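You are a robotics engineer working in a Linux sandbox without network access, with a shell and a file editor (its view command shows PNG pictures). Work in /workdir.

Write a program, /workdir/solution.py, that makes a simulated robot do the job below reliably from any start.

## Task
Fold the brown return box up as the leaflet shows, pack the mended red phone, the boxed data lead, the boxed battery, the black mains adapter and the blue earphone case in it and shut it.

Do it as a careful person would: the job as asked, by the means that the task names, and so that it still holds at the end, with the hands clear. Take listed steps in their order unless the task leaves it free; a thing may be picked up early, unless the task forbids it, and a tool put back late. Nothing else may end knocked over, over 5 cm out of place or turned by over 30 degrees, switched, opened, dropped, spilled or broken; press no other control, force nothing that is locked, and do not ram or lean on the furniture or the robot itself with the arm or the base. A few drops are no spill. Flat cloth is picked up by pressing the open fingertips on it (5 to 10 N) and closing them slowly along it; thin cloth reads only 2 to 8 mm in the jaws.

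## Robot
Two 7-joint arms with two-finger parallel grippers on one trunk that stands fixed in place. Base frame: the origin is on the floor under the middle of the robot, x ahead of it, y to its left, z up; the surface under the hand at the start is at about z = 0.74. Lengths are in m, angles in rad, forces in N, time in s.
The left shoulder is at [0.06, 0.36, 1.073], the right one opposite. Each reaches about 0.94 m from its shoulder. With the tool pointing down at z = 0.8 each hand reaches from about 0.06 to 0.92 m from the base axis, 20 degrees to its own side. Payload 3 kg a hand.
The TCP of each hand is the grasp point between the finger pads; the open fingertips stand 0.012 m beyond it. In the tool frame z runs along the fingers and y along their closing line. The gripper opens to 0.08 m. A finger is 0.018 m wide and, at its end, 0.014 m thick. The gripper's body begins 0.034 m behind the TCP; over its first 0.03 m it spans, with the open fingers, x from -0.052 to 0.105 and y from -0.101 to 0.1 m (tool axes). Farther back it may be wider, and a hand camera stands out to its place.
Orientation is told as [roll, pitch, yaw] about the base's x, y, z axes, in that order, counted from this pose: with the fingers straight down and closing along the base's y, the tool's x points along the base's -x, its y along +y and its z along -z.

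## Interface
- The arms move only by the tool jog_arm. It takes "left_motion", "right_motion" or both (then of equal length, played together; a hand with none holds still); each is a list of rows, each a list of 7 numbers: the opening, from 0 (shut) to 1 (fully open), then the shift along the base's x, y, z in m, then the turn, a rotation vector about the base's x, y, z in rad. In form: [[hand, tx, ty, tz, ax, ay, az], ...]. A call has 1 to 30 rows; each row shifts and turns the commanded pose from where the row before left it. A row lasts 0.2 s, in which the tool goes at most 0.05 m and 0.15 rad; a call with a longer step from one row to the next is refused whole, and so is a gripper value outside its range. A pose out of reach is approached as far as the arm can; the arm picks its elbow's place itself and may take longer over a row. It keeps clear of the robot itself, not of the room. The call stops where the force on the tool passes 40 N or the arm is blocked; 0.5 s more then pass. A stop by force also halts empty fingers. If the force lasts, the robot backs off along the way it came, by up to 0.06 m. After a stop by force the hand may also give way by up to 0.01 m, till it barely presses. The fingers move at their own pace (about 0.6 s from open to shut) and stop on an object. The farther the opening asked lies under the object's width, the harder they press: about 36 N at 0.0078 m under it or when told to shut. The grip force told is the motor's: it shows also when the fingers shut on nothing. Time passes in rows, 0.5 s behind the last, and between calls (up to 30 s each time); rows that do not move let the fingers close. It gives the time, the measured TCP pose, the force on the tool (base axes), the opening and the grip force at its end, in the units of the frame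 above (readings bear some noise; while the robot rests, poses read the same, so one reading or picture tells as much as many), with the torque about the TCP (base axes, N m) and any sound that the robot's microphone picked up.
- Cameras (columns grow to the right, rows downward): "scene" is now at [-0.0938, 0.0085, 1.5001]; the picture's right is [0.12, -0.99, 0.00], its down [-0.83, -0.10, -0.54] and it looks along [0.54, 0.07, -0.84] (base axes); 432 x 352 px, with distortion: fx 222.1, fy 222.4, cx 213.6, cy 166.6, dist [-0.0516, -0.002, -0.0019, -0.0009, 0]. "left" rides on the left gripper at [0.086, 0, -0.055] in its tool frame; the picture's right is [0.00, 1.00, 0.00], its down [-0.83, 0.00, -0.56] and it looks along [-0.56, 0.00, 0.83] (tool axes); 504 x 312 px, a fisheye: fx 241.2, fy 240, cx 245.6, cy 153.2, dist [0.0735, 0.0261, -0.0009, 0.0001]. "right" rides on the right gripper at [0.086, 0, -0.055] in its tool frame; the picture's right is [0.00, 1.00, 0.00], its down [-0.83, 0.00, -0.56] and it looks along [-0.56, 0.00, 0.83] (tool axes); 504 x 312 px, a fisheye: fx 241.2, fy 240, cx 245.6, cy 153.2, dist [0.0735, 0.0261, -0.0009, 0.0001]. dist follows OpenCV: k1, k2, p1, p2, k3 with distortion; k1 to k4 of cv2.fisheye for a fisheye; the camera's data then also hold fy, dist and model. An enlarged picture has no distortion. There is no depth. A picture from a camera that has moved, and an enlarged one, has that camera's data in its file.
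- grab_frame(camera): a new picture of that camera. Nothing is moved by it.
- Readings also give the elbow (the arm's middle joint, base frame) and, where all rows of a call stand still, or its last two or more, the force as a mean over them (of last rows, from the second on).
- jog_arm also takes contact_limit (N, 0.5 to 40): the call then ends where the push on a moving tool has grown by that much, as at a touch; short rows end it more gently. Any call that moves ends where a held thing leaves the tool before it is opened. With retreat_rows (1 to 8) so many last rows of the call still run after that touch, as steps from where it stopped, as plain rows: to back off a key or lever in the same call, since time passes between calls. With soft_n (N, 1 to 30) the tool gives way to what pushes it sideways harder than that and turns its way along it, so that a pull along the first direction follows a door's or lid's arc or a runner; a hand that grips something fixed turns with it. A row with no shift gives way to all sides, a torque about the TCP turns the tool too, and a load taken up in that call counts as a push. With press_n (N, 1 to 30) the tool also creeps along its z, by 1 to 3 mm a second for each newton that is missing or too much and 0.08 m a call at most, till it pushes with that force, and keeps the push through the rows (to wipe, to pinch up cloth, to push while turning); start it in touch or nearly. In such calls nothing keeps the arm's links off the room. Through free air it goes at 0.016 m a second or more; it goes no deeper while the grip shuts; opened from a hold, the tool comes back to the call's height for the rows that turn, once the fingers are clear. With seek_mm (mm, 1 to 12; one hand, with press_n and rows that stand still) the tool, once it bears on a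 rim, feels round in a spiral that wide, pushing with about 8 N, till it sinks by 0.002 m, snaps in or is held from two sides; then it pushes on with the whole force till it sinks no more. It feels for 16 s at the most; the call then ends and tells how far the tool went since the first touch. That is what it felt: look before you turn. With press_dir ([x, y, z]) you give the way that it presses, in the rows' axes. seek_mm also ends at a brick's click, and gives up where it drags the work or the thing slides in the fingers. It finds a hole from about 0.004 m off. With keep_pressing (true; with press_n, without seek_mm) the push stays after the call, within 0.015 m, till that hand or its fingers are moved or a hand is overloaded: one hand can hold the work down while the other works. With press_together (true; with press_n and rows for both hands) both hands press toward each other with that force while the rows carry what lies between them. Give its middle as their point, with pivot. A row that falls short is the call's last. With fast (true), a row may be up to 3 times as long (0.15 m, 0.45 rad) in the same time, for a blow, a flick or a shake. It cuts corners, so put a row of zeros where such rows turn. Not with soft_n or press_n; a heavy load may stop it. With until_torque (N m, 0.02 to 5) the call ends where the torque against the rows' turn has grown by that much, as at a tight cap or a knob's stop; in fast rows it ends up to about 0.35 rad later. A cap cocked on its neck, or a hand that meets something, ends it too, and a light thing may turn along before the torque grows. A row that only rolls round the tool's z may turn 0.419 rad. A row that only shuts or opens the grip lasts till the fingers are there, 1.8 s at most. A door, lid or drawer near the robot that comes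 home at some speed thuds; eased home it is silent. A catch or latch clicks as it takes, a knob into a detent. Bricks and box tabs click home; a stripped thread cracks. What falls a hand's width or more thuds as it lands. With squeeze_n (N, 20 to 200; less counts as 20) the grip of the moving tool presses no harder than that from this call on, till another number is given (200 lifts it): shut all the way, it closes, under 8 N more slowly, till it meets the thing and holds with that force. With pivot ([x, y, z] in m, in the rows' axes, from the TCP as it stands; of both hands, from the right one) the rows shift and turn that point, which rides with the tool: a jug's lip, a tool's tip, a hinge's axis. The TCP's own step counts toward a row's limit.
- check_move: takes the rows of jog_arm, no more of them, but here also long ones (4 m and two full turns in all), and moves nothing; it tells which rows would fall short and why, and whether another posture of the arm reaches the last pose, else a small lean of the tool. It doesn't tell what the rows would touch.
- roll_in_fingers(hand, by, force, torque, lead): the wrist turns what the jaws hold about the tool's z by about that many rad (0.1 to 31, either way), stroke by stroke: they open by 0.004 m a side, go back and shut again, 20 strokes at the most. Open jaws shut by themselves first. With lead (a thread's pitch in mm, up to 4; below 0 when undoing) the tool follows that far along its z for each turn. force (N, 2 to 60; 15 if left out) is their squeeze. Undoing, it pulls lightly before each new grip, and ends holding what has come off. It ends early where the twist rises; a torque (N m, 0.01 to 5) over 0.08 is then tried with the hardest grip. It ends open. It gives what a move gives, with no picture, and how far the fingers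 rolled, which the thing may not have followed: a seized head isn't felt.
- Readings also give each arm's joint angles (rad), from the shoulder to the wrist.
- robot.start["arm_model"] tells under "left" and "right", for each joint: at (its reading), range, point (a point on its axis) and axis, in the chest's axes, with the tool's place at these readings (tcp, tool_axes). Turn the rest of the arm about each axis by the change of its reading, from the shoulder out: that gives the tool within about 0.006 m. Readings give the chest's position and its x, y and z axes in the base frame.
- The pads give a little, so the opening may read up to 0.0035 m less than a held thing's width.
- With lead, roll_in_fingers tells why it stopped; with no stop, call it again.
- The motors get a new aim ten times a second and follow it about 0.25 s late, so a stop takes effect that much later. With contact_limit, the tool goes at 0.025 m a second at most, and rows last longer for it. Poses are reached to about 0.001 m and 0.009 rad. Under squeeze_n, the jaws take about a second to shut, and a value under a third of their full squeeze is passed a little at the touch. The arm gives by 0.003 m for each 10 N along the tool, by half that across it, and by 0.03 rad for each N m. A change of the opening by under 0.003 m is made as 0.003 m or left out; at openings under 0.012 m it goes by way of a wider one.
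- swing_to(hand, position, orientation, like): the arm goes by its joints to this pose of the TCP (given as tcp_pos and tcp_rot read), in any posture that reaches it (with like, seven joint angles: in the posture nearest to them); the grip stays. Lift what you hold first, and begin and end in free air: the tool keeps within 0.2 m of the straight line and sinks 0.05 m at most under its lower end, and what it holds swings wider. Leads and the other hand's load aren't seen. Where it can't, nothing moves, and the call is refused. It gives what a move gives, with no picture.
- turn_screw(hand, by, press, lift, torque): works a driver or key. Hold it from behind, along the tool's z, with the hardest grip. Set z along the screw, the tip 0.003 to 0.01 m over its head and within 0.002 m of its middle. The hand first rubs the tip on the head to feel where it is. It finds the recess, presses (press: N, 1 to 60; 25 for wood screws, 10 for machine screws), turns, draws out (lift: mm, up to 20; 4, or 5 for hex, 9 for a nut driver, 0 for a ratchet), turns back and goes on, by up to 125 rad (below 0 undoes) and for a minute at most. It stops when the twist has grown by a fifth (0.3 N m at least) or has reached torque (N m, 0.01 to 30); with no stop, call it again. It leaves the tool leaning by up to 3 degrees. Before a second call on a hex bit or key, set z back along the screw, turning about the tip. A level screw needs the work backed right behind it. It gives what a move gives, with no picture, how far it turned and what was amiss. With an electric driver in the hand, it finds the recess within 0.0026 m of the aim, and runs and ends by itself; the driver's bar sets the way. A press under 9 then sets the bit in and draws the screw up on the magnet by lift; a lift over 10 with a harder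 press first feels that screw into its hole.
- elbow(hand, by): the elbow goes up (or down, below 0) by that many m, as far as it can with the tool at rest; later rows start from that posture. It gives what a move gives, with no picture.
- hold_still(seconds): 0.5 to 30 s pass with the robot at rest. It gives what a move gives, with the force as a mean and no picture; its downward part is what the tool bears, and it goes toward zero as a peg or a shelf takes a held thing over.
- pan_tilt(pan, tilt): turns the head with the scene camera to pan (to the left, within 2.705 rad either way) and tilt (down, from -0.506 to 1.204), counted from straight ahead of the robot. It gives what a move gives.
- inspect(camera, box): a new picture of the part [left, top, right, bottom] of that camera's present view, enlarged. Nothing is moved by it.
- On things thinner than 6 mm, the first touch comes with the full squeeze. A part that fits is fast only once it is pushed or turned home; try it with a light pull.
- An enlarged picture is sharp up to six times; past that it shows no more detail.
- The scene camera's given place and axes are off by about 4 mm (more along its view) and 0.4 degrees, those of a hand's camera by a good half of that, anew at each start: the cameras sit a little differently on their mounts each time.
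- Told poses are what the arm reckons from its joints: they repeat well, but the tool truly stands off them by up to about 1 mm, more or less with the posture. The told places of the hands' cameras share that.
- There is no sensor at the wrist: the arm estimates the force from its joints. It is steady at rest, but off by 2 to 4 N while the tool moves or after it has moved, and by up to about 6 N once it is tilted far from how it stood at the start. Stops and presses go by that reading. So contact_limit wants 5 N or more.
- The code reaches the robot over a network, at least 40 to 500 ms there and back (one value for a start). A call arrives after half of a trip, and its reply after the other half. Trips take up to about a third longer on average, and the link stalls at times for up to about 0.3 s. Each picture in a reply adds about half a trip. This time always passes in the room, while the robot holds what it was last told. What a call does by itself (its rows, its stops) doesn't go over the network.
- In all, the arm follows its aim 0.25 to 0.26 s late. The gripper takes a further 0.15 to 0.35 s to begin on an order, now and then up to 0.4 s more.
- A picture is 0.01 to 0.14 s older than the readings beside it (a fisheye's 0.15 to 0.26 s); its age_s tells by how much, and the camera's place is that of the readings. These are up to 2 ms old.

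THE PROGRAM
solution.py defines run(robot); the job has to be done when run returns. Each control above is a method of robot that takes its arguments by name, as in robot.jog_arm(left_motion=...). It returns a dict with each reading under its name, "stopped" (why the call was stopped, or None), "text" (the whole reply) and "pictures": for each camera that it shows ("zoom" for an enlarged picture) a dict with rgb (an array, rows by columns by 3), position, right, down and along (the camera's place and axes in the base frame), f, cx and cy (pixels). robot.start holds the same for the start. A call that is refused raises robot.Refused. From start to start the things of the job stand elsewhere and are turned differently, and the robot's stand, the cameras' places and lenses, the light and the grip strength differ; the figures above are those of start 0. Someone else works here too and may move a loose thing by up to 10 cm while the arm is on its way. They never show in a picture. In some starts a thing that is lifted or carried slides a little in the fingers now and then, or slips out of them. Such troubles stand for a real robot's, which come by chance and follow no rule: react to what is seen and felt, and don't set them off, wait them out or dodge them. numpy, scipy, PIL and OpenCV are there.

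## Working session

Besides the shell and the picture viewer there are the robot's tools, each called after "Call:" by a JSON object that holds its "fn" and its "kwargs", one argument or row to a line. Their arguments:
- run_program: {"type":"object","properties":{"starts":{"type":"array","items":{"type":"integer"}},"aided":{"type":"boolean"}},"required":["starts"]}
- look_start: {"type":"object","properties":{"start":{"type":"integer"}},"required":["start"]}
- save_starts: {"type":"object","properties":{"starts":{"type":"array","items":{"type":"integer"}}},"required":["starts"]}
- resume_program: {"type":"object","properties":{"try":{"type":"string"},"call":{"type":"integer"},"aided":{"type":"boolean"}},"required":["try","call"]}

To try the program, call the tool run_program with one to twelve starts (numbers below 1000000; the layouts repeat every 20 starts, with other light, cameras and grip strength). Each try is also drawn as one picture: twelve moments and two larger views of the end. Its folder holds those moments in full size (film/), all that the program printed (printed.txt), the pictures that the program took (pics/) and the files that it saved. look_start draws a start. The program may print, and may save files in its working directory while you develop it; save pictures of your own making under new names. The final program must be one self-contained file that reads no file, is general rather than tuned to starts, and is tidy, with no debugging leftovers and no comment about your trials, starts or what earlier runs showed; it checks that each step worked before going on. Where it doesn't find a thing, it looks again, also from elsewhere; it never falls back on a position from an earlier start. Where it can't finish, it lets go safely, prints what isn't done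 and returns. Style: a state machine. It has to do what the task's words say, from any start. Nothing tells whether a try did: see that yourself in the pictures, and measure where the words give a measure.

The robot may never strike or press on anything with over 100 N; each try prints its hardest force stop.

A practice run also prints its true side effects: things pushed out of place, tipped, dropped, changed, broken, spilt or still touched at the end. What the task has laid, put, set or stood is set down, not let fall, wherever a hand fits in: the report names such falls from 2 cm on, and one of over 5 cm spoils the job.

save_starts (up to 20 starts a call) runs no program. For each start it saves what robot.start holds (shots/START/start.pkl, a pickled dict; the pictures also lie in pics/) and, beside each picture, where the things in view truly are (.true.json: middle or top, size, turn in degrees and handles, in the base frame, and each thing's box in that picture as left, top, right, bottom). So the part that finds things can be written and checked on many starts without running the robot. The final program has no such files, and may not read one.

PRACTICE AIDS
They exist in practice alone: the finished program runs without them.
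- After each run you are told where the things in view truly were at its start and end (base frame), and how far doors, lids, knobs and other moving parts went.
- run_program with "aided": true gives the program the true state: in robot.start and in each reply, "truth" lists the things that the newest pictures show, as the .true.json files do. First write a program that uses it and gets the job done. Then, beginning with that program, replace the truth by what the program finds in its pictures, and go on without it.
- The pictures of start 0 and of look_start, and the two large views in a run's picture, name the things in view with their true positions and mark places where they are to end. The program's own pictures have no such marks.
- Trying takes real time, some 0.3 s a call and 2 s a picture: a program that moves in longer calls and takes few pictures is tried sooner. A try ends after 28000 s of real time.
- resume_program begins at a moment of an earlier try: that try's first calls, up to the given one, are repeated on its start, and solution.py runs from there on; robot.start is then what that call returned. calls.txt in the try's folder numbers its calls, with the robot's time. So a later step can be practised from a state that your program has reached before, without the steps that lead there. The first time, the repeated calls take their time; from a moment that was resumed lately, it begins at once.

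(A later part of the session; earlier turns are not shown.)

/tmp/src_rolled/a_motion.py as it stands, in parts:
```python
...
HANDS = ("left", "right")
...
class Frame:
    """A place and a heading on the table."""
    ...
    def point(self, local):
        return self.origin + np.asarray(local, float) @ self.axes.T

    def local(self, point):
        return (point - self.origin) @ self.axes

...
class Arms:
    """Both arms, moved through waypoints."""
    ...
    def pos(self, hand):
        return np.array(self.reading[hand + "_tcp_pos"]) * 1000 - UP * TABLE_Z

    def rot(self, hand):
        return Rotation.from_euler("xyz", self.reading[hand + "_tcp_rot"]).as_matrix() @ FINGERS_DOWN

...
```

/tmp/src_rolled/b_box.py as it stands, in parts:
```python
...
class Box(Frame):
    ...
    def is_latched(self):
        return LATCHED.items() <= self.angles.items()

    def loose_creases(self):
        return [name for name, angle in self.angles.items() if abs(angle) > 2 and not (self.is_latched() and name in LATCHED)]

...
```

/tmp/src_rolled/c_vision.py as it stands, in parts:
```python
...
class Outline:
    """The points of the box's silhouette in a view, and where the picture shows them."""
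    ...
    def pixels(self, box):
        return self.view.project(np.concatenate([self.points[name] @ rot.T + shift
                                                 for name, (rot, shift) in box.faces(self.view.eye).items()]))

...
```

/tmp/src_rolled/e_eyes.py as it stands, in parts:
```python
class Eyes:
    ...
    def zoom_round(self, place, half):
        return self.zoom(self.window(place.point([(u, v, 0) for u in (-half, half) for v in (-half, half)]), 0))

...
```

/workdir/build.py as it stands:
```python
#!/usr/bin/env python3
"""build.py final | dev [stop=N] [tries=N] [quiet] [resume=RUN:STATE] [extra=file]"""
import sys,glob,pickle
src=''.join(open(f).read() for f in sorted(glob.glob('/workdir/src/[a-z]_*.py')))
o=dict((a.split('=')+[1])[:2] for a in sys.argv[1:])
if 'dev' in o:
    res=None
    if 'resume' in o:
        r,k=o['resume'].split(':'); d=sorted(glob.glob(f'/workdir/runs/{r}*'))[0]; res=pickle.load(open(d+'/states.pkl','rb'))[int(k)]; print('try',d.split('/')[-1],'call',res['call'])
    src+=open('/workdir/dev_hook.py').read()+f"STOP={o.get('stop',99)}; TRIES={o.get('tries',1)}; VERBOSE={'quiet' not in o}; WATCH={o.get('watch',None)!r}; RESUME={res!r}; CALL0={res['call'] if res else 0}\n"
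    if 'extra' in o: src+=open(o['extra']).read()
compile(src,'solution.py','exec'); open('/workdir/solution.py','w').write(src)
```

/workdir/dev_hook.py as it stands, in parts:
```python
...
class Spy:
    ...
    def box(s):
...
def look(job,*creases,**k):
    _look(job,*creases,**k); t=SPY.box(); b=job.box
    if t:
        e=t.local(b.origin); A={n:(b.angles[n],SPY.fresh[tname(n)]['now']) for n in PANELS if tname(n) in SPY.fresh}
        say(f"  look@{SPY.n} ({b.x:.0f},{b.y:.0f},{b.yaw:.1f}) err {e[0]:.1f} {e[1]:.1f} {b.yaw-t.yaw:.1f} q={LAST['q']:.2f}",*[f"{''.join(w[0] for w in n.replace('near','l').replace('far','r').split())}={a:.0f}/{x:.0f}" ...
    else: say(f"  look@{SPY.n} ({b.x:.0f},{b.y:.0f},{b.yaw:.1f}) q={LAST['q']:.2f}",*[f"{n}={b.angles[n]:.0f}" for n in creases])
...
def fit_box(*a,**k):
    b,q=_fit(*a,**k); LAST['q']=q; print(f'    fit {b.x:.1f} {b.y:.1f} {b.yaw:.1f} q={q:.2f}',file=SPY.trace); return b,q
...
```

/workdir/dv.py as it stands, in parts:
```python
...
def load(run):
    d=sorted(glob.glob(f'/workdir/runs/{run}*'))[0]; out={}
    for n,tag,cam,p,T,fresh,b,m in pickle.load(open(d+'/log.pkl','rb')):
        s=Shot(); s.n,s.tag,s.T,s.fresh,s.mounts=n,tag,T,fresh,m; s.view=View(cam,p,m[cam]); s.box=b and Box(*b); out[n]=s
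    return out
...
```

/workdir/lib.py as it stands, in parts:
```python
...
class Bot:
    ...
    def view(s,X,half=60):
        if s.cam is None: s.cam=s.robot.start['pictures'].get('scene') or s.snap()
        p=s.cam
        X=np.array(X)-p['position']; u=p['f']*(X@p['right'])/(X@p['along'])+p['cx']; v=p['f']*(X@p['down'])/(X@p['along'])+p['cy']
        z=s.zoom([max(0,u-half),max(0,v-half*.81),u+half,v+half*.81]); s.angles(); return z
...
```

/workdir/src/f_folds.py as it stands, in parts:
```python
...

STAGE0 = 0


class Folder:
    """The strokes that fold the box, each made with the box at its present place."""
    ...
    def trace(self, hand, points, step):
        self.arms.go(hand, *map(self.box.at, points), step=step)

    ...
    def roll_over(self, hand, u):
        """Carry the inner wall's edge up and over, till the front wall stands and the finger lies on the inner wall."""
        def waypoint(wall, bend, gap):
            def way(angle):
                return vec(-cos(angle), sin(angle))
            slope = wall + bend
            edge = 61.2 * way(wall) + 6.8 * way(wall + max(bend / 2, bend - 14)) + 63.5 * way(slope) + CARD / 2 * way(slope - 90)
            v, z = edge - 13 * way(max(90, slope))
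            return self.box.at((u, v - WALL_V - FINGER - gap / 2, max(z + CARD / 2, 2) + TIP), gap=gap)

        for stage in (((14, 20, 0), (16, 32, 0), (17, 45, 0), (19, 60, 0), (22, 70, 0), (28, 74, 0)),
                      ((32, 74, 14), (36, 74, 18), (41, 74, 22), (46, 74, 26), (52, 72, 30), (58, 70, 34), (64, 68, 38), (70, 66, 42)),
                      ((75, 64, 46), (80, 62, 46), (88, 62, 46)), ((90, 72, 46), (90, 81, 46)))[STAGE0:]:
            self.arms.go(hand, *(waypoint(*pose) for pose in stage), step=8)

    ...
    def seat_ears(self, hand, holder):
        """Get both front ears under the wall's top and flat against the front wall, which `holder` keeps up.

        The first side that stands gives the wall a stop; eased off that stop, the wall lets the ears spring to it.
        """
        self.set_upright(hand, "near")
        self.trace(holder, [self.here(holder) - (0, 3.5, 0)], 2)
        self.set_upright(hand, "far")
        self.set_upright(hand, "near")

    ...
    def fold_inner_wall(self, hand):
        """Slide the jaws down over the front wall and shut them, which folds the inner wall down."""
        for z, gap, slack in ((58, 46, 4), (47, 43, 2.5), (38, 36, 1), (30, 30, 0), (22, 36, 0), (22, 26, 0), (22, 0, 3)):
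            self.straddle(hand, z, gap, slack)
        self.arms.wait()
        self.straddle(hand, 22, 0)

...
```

```bash
cd /workdir; python3 - <<'E'
p='src/f_folds.py'; s=open(p).read()
s=s.replace("((90, 72, 46), (90, 81, 46)))[STAGE0:]:","((89.5, 72, 46), (89.5, 81, 46))):").replace("STAGE0 = 0\n\n\n","")
s=s.replace("(0, 3.5, 0)","(0, 4.5, 0)").replace("((58, 46, 4), (47, 43, 2.5), (38, 36, 1)","((58, 46, 5), (47, 43, 3), (38, 36, 1)")
open(p,'w').write(s)
p='dev_hook.py'; s=open(p).read()
s=s.replace("LAST={}\n",'''LAST={}
def peek(cls,name):
    f=getattr(cls,name)
    def g(self,*a,**k):
        r=f(self,*a,**k); b=SPY.job.box
        if PEEK:
            SPY.job.eyes.zoom_round(Frame(*b.point((0,-60,0))[:2]),125); t=SPY.box(); e=b.local(t.origin)
            print('  peek',name,*sorted(f"{''.join(w[0] for w in k[17:].split())}={x['now']}" for k,x in SPY.fresh.items() if 'now' in x and 'back' not in k),f'box {e[0]:.1f} {e[1]:.1f} {t.yaw-b.yaw:.1f}',file=SPY.trace,flush=True)
        return r
    setattr(cls,name,g)
for _n in ('roll_over','seat_ears','fold_inner_wall'): peek(Folder,_n)
_travel=Arms.travel
def travel(arms,*a,**goals):
    _travel(arms,*a,**goals)
    print('    drift',*[f"{h[0]}{arms.pos(h)-arms.aim[h][0]} {np.degrees(Rotation.from_matrix(arms.rot(h)@arms.aim[h][1].T).as_rotvec())}" for h in HANDS if h in goals],file=SPY.trace)
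Arms.travel=travel
''')
open(p,'w').write(s)
p='build.py'; s=open(p).read()
s=s.replace("VERBOSE={'quiet' not in o};","VERBOSE={'quiet' not in o}; PEEK={'peek' in o};")
open(p,'w').write(s)
E
sed -i 's/grep -v "hold t=\\|^    fit"/grep -v "hold t=\\|^    fit\\|^    drift"/' tr.sh; cat tr.sh
./py <<'E'
ims=[]
for run in ('069_start12','069_start18'):
    S=load(run); L=sorted(S)
    looks=[int(l.split('@')[1].split()[0]) for l in open(glob.glob(f'runs/{run}*')[0]+'/trace.txt') if l.startswith('  look@')]
    for n in looks:
        nxt=[k for k in L if k>n and S[k].box]
        if not nxt: continue
        b=S[nxt[0]].box
        if not b.is_latched(): continue
        s=S[n]; bb,q=fit_box([s.view],b,b.loose_creases())
        t=s.T['brown return box']; e=bb.origin[:2]-np.array(t['centre'][:2])*1000
        print(run,n,s.tag,f'{bb.x:.0f} {bb.y:.0f}',e,f'q={q:.2f}')
        if run.endswith('12') and len(ims)<4 and q<0.8:
            im=cv2.resize(s.view.picture['rgb'],None,fx=2,fy=2,interpolation=cv2.INTER_CUBIC)
            o=Outline(s.view,bb,3); P=o.pixels(bb); er=np.abs(((P-o.seen)*o.normals).sum(1))
            for (x,y),f,e in zip(P,o.found,er): cv2.circle(im,(int((x+.5)*2),int((y+.5)*2)),2,(0,255,0) if f and e<1.5 else (255,255,0) if f else (255,0,0),-1)
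            ims.append(im)
while len(ims)<4: ims.append(ims[0]*0)
cv2.imwrite('v/m.png',np.vstack([np.hstack(ims[:2]),np.hstack(ims[2:])])[...,::-1])
E
```

```text
#!/bin/bash
# tr.sh RUN FROM TO
awk -v a=$2 -v b=$3 '/^[0-9]+ .* (jog_|hold|swin) t=/{n=$1} n>=a && n<=b' /workdir/runs/$1*/trace.txt | grep -v "hold t=\|^    fit\|^    drift" | sed -E 's/^([0-9]+) .* (jog_|swin) t=[0-9.]+/\1/;s/stopped in row [0-9]+ \((left|right) hand\): //;s/the held thing left the tool.*measured one/SLIP/;s/\(the readings.*//;s/\[ /[/g;s/ \]/]/g' | cut -c1-${4:-130}
069_start12 263 roll the front wall over 515 196 [ 0.4 -0.4] q=0.98
069_start12 274 crease the far wing 437 36 [-0.  -1.4] q=0.81
069_start12 302 crease the far wing 437 36 [ 0.2 -1.4] q=0.82
069_start12 313 crease the near wing 515 35 [ 0.6 -1. ] q=0.89
069_start12 342 crease the near wing 516 35 [ 0.3 -1.3] q=0.89
069_start12 344 crease the near wing 516 35 [ 0.3 -1.4] q=0.89
069_start12 356 crease the near wing 516 35 [-0.1 -1.2] q=0.89
069_start12 382 crease the flap 516 35 [ 0.  -1.3] q=0.88
069_start12 401 raise the back wall 516 32 [-0.3 -0.3] q=0.89
069_start12 587 shut the lid 516 28 [ 0.5 -0.8] q=0.88
069_start18 255 roll the front wall over 525 256 [ 1.  -0.3] q=0.93
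069_start18 266 crease the far wing 523 96 [ 0.6 -1.4] q=0.87
069_start18 291 crease the far wing 524 96 [ 0.7 -1.1] q=0.85
069_start18 316 crease the near wing 524 96 [ 0.6 -0.9] q=0.84
069_start18 345 crease the flap 523 96 [ 1.3 -1.3] q=0.90
069_start18 366 raise the back wall 522 95 [ 0.1 -0.4] q=0.90
069_start18 544 shut the lid 522 94 [ 0.1 -0.5] q=0.88Traceback (most recent call last):
  File "/workdir/_t.py", line 19, in <module>
    while len(ims)<4: ims.append(ims[0]*0)
                                 ~~~^^^
IndexError: list index out of range
```

View /workdir/v/m.png

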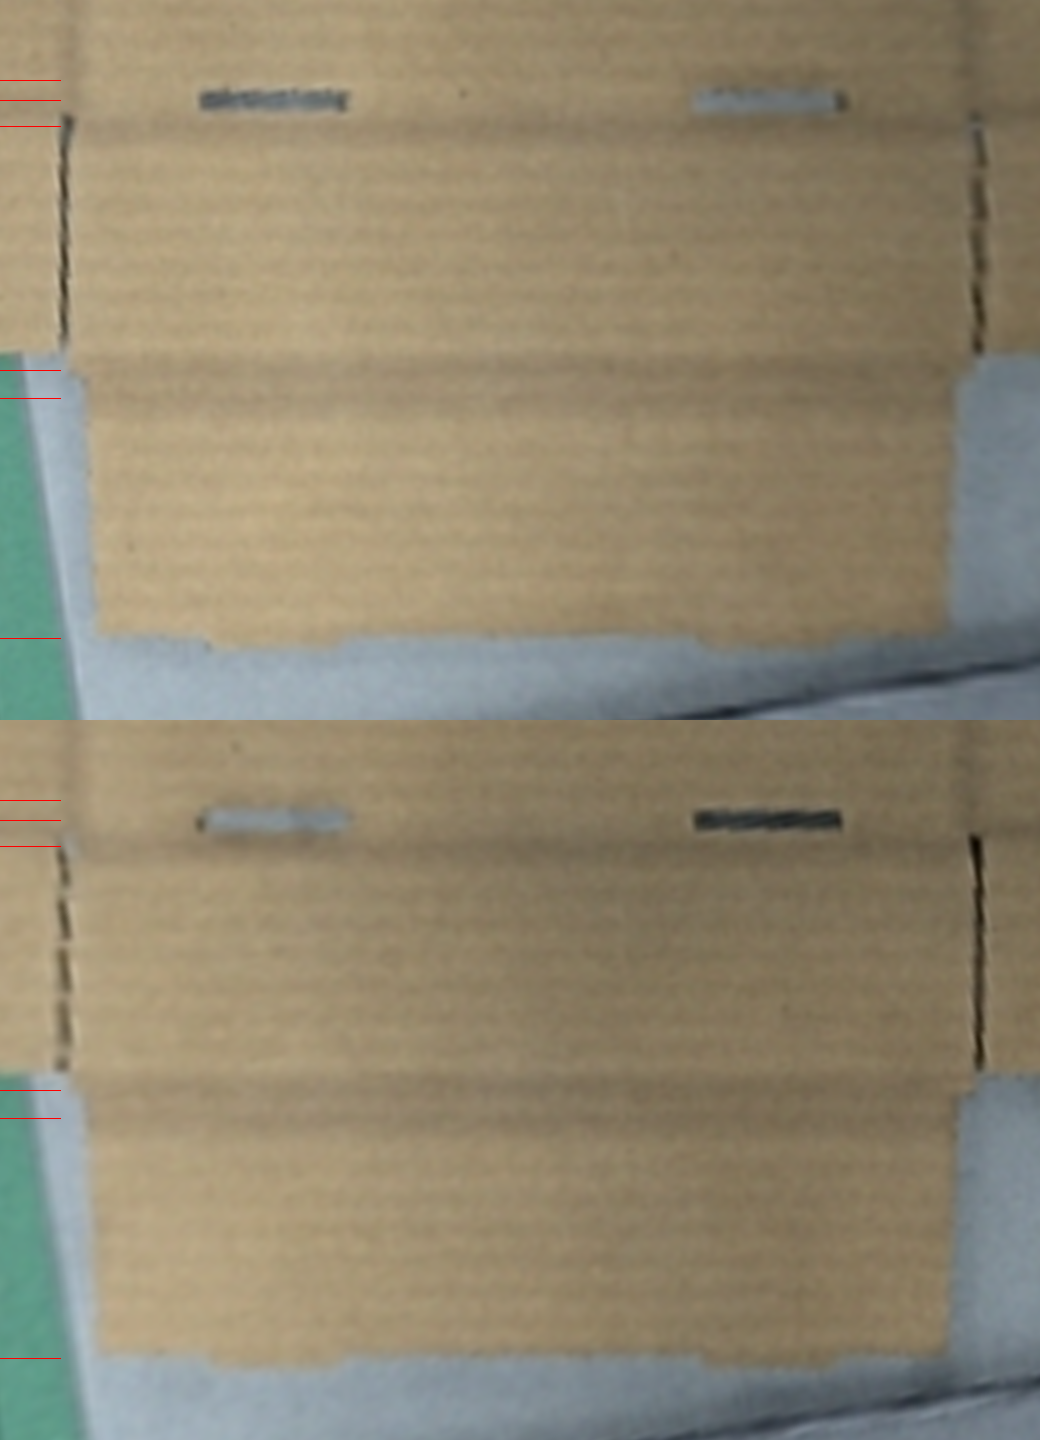

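```bash
cd /workdir; ls; wc -l src/*; cat build.py
```

```text
_t.py
build.py
dev_hook.py
dv.py
kin.py
last.sh
lib.py
mk.sh
mont.py
pics
py
runs
shots
sm.py
solution.py
src
start0
t_bench.py
t_cal.py
t_crease.py
t_crease2.py
t_goods.py
t_out.py
tr.sh
v
vis.py
x1.py
  225 src/a_motion.py
  108 src/b_box.py
  246 src/c_vision.py
  122 src/d_bench.py
   39 src/e_eyes.py
  173 src/f_folds.py
  357 src/g_job.py
   19 src/h_run.py
 1289 total
#!/usr/bin/env python3
"""build.py final | dev [stop=N] [tries=N] [quiet] [resume=RUN:STATE] [extra=file]"""
import sys,glob,pickle
src=''.join(open(f).read() for f in sorted(glob.glob('/workdir/src/[a-z]_*.py')))
o=dict((a.split('=')+[1])[:2] for a in sys.argv[1:])
if 'dev' in o:
    res=None
    if 'resume' in o:
        r,k=o['resume'].split(':'); d=sorted(glob.glob(f'/workdir/runs/{r}*'))[0]; res=pickle.load(open(d+'/states.pkl','rb'))[int(k)]; print('try',d.split('/')[-1],'call',res['call'])
    src+=open('/workdir/dev_hook.py').read()+f"STOP={o.get('stop',99)}; TRIES={o.get('tries',1)}; VERBOSE={'quiet' not in o}; PEEK={'peek' in o}; WATCH={o.get('watch',None)!r}; RESUME={res!r}; CALL0={res['call'] if res else 0}\n"
    if 'extra' in o: src+=open(o['extra']).read()
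compile(src,'solution.py','exec'); open('/workdir/solution.py','w').write(src)
```

```bash
cd /workdir; cat src/a_motion.py src/b_box.py
```

```text
"""Fold the return box, pack the five goods in it and shut it.

Lengths are in mm, angles in degrees, and heights count from the table top.
The box frame has its origin in the middle of the box's base: v runs towards
the lid, u across it and away from the robot.
"""
from contextlib import suppress

import cv2
import numpy as np
from scipy.optimize import least_squares
from scipy.spatial.transform import Rotation

HANDS = ("left", "right")
TABLE_Z = 740.0
FINGERS_DOWN = np.diag([-1.0, 1.0, -1.0])
UP = np.array([0.0, 0.0, 1.0])
TIP = 12.2            # from the TCP to the fingertips
FINGER = 12.5         # thickness of a fingertip
BODY_END = 101.0      # half length of the gripper's body
BODY_FOOT = 35.3      # from the TCP up to the gripper's body
PARK = {"left": ((420, 560, 270), 135), "right": ((450, -440, 270), 225)}
PARK_POSTURE = {"left": [-0.5, -0.35, 0.0, 2.6, 0.0, 0.9, -1.3],
                "right": [-0.2, -0.35, 0.0, 2.6, 0.0, 0.9, -1.0]}
MID_AZIMUTH = {"left": 115, "right": 245}


class Setback(Exception):
    """A step did not go as planned."""


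class Slip(Setback):
    """What the jaws held has left them."""


def require(condition, complaint):
    if not condition:
        raise Setback(complaint)


def vec(*values):
    return np.array(values, float)


def sin(angle):
    return np.sin(np.radians(angle))


def cos(angle):
    return np.cos(np.radians(angle))


def spin(axis, angle):
    return Rotation.from_euler(axis, angle, degrees=True).as_matrix()


def wrap(angle, middle=0.0):
    return (angle - middle + 180) % 360 - 180 + middle


class Frame:
    """A place and a heading on the table."""

    def __init__(self, x=0.0, y=0.0, yaw=0.0):
        self.x, self.y, self.yaw = x, y, yaw
        self.origin = vec(x, y, 0)
        self.axes = spin("z", yaw)

    def point(self, local):
        return self.origin + np.asarray(local, float) @ self.axes.T

    def local(self, point):
        return (point - self.origin) @ self.axes

    def tool(self, azimuth, lean=0, roll=0):
        """Fingers down, with the camera's side towards `azimuth`.

        `lean` tips the wrist away from that side, `roll` tips it along the closing line.
        """
        return self.axes @ spin("z", azimuth - 180) @ spin("x", -roll) @ spin("y", lean) @ FINGERS_DOWN

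    def at(self, local, rot=None, gap=None):
        """A waypoint; the tool's orientation and the jaws' gap stay as they are unless given."""
        return self.point(local), rot, gap


BASE = Frame()


class Arms:
    """Both arms, moved through waypoints."""

    def __init__(self, robot):
        self.robot = robot
        self.reading = robot.start
        self.clicks = 0
        self.aim = {}
        self.gap = {hand: self.width(hand) for hand in HANDS}
        self.resync(*HANDS)

    def pos(self, hand):
        return np.array(self.reading[hand + "_tcp_pos"]) * 1000 - UP * TABLE_Z

    def rot(self, hand):
        return Rotation.from_euler("xyz", self.reading[hand + "_tcp_rot"]).as_matrix() @ FINGERS_DOWN

    def force(self, hand):
        return np.array(self.reading[hand + "_force"])

    def width(self, hand):
        return self.reading[hand + "_width"] * 1000

    def clearance(self, hand):
        """The TCP's height when the shut fingertips, as they are tilted, touch the table."""
        return np.abs(self.aim[hand][1][2]) @ (8, 12, TIP)

    def resync(self, *hands):
        for hand in hands:
            self.aim[hand] = self.pos(hand), self.rot(hand)

    def _note(self, reading):
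        self.reading = reading
        self.clicks += reading["text"].count("click")

    def wait(self, seconds=0.5):
        self._note(self.robot.hold_still(seconds=seconds))

    def _rows(self, paths, step, turn):
        """Cut the paths into rows of jog_arm, with both hands in step."""
        aim = {hand: self.aim[hand] for hand in paths}
        rows = {hand: [] for hand in paths}
        for k in range(max(map(len, paths.values()))):
            legs, count = {}, 1
            for hand, path in paths.items():
                pos, rot, gap = path[min(k, len(path) - 1)]
                pos = aim[hand][0] if pos is None else pos
                rot = aim[hand][1] if rot is None else rot
                self.gap[hand] = self.gap[hand] if gap is None else gap
                shift = pos - aim[hand][0]
                twist = Rotation.from_matrix(rot @ aim[hand][1].T).as_rotvec()
                count = max(count, np.linalg.norm(shift) / step, np.degrees(np.linalg.norm(twist)) / turn)
                legs[hand] = np.r_[shift / 1000, twist]
                aim[hand] = pos, rot
            count = int(np.ceil(count))
            for hand in paths:
                opening = float(np.clip(self.gap[hand] / 80, 0, 1))
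                rows[hand] += [[opening, *(legs[hand] / count).tolist()]] * count
        return rows

    def move(self, step=40, turn=7.5, squeeze=None, **paths):
        """Play the paths given as left= and right=; raises Setback if a hand doesn't get through."""
        rows = self._rows(paths, step, turn)
        options = {} if squeeze is None else {"squeeze_n": squeeze}
        for first in range(0, len(next(iter(rows.values()))), 30):
            part = {hand: rows[hand][first:first + 30] for hand in rows}
            self._note(self.robot.jog_arm(**{hand + "_motion": part[hand] for hand in part}, **options))
            for hand in part:
                pos, rot = self.aim[hand]
                for row in np.array(part[hand]):
                    pos, rot = pos + row[1:4] * 1000, Rotation.from_rotvec(row[4:]).as_matrix() @ rot
                self.aim[hand] = pos, rot
            why = self.reading["stopped"]
            if not why and any(np.linalg.norm(self.pos(hand) - self.aim[hand][0]) > 16 for hand in part):
                why = "a hand fell short of its aim"
            if why:
                self.resync(*part)
                raise Slip(why) if "held thing" in why else Setback(why)

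    def go(self, hand, *path, **options):
        self.move(**{hand: path}, **options)

    def jaws(self, hand, gap, squeeze=None, pos=None):
        """Set the jaws' gap, wait till the fingers are at rest and tell the width that they reached."""
        with suppress(Slip):
            self.go(hand, (pos, None, gap), squeeze=squeeze)
        for _ in range(6):
            before = self.width(hand)
            if abs(before - gap) < 1:
                break
            self.wait()
            if abs(self.width(hand) - before) < 0.3:
                break
        return self.width(hand)

    def lower(self, hand, height, force=6):
        """Go down to that height in short steps, or till something bears the hand; tells whether it did."""
        rest = self.force(hand)
        x, y, top = self.aim[hand][0]
        for z in np.linspace(top, height, int(np.ceil((top - height) / 2.5)) + 1)[1:]:
            self.go(hand, BASE.at((x, y, z)))
            if (self.force(hand) - rest)[2] > force:
                return True
        return False

    def _route(self, hand, goal, height):
        """Up and across to above the goal, turning the wrist the way that its joint allows."""
        pos, rot = self.aim[hand]
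        azimuths = [wrap(np.degrees(np.arctan2(r[1, 0], r[0, 0])), MID_AZIMUTH[hand]) for r in (rot, goal[1])]
        start, end = vec(*pos[:2], max(pos[2], height)), vec(*goal[0][:2], max(goal[0][2], height))
        return [(start, None, None), ((start + end) / 2, BASE.tool(np.mean(azimuths)), None), (end, goal[1], goal[2])]

    def travel(self, height=150, **goals):
        self.move(step=45, **{hand: self._route(hand, goal, height) for hand, goal in goals.items()})
        if any(goal[0][2] < height for goal in goals.values()):
            self.move(step=20, **{hand: [goal] for hand, goal in goals.items()})

    def swing(self, hand, goal, posture):
        """Go to the goal by the joints, into the posture nearest to the given one."""
        pos, rot, _ = goal
        for _ in range(3):
            with suppress(self.robot.Refused):
                self._note(self.robot.swing_to(
                    hand=hand, position=((pos + UP * TABLE_Z) / 1000).tolist(), like=list(posture),
                    orientation=Rotation.from_matrix(rot @ FINGERS_DOWN).as_euler("xyz").tolist()))
                self.resync(hand)
                return self.go(hand, goal)
        raise Setback(f"the {hand} arm finds no way into its posture")

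    def park(self, *hands, height=150):
        """Take the hands out of the scene camera's view, with the elbows up."""
        goals = {hand: BASE.at(PARK[hand][0], BASE.tool(PARK[hand][1])) for hand in hands or HANDS}
        self.travel(height, **goals)
        for hand, goal in goals.items():
            if abs(self.reading[hand + "_joint angles"][2]) > 0.5:
                self.swing(hand, goal, PARK_POSTURE[hand])


# ---------------------------------------------------------------- the box

CARD = 3.0
SIDE_U, WALL_V, EAR_V, WING_U = 111.5, 91.5, 88.5, 105.5
LID_V, FLAP_V = 153.0, 325.0
WALL, WING, FLAP = 61.5, 55.7, 56.0      # from a panel's crease to its free edge
RIM = 64.0                               # height of the folded walls
SIGN = {"near": -1, "far": 1, "front": -1, "back": 1}
LATCHED = {"front wall": 89.6, "wall top": 79.5, "inner wall": 100, "near side": 88.7, "far side": 88.7,
           "near front ear": 89.6, "far front ear": 89.6}
SHUT = {"back wall": 88, "lid": 92, "flap": 87, "near wing": 88, "far wing": 88}
AJAR = {"back wall": 44, "lid": 42, "flap": 60}


class Panel:
    """One panel of the flat blank, hinged on its parent."""

    def __init__(self, parent, hinge, outward, outline):
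        self.parent = parent
        self.hinge = vec(*hinge, CARD / 2)
        self.axis = np.cross(vec(*outward, 0), UP)
        corners = np.array([(u, v, CARD / 2) for u, v in outline])
        if np.cross(corners, np.roll(corners, -1, 0))[:, 2].sum() < 0:
            corners = corners[::-1]
        self.corners = corners
        edges = np.roll(corners, -1, 0) - corners
        lengths = np.linalg.norm(edges, axis=1)
        self.edge_normals = np.cross(edges / lengths[:, None], UP)
        counts = np.round(lengths / 6).astype(int)
        self.points = np.concatenate([corner + np.outer((np.arange(n) + 0.5) / n, edge)
                                      for corner, edge, n in zip(corners, edges, counts)])
        self.normals = np.repeat(self.edge_normals, counts, 0)

    def covers(self, points):
        return (points @ self.edge_normals.T < (self.corners * self.edge_normals).sum(1)).all(1)


def blank_panels():
    def strip(half, v0, v1):
        return [(-half, v0), (half, v0), (half, v1), (-half, v1)]

    panels = {
        "base": Panel(None, (0, 0), (1, 0), strip(SIDE_U, -WALL_V, WALL_V)),
        "front wall": Panel("base", (0, -WALL_V), (0, -1), strip(113, -WALL_V, -152.7)),
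        "wall top": Panel("front wall", (0, -152.7), (0, -1), strip(109, -151.2, -161)),
        "inner wall": Panel("wall top", (0, -159.5), (0, -1), [(-109, -159.5), (109, -159.5), (106.5, -219.7), (-106.5, -219.7)]),
        "back wall": Panel("base", (0, WALL_V), (0, 1), strip(111, WALL_V, LID_V)),
        "lid": Panel("back wall", (0, LID_V), (0, 1), strip(WING_U, LID_V, FLAP_V)),
        "flap": Panel("lid", (0, FLAP_V), (0, 1), [(-103.5, FLAP_V), (103.5, FLAP_V), (91, 381), (-91, 381)]),
    }
    wing = [(0, 160), (11.5, 162.5), (23.5, 170.5), (35.5, 183), (46, 200.5), (WING, 220), (WING, 301.5), (0, 322.3)]
    for side in ("near", "far"):
        s = SIGN[side]
        panels[f"{side} side"] = Panel("base", (s * SIDE_U, 0), (s, 0), [
            (s * u, v) for u, v in [(SIDE_U, -EAR_V), (173, -EAR_V), (173, EAR_V), (SIDE_U, EAR_V)]])
        panels[f"{side} wing"] = Panel("lid", (s * WING_U, 0), (s, 0), [(s * (WING_U + d), v) for d, v in wing])
        for end in ("front", "back"):
            e = SIGN[end]
            panels[f"{side} {end} ear"] = Panel(f"{side} side", (0, e * EAR_V), (0, e), [
                (s * u, e * v) for u, v in [(115, EAR_V), (171, EAR_V), (171, 129), (161, 149), (115, 149)]])
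    for name, panel in panels.items():
        joined = [other for key, other in panels.items() if key == panel.parent or other.parent == name]
        panel.cut = ~np.any([other.covers(panel.points + 2 * panel.normals) for other in joined], 0)
    return panels


PANELS = blank_panels()


class Box(Frame):
    """The box's place on the table and the angles of its creases."""

    def __init__(self, x, y, yaw, angles=None):
        super().__init__(x, y, yaw)
        self.angles = dict(angles or dict.fromkeys(PANELS, 0.0))

    def moved(self, x, y, yaw):
        return Box(x, y, yaw, self.angles)

    def folded(self, angles):
        return Box(self.x, self.y, self.yaw, {**self.angles, **angles})

    def is_latched(self):
        return LATCHED.items() <= self.angles.items()

    def loose_creases(self):
        return [name for name, angle in self.angles.items() if abs(angle) > 2 and not (self.is_latched() and name in LATCHED)]

    def placements(self):
        """For each panel, the rotation and shift that take it from the flat blank to its place."""
        placed = {None: (self.axes, self.origin)}
        for name, panel in PANELS.items():
            rot, shift = placed[panel.parent]
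            fold = cv2.Rodrigues(panel.axis * np.radians(self.angles[name]))[0]
            placed[name] = rot @ fold, shift + rot @ (panel.hinge - fold @ panel.hinge)
        del placed[None]
        return placed

    def faces(self, eye):
        """As placements, for that face of each panel which is turned to the eye."""
        return {name: (rot, shift + rot[:, 2] * np.sign((eye - shift - rot @ PANELS[name].hinge) @ rot[:, 2]) * CARD / 2)
                for name, (rot, shift) in self.placements().items()}

    def corners(self):
        return np.concatenate([PANELS[name].corners @ rot.T + shift
                               for name, (rot, shift) in self.placements().items()])
```

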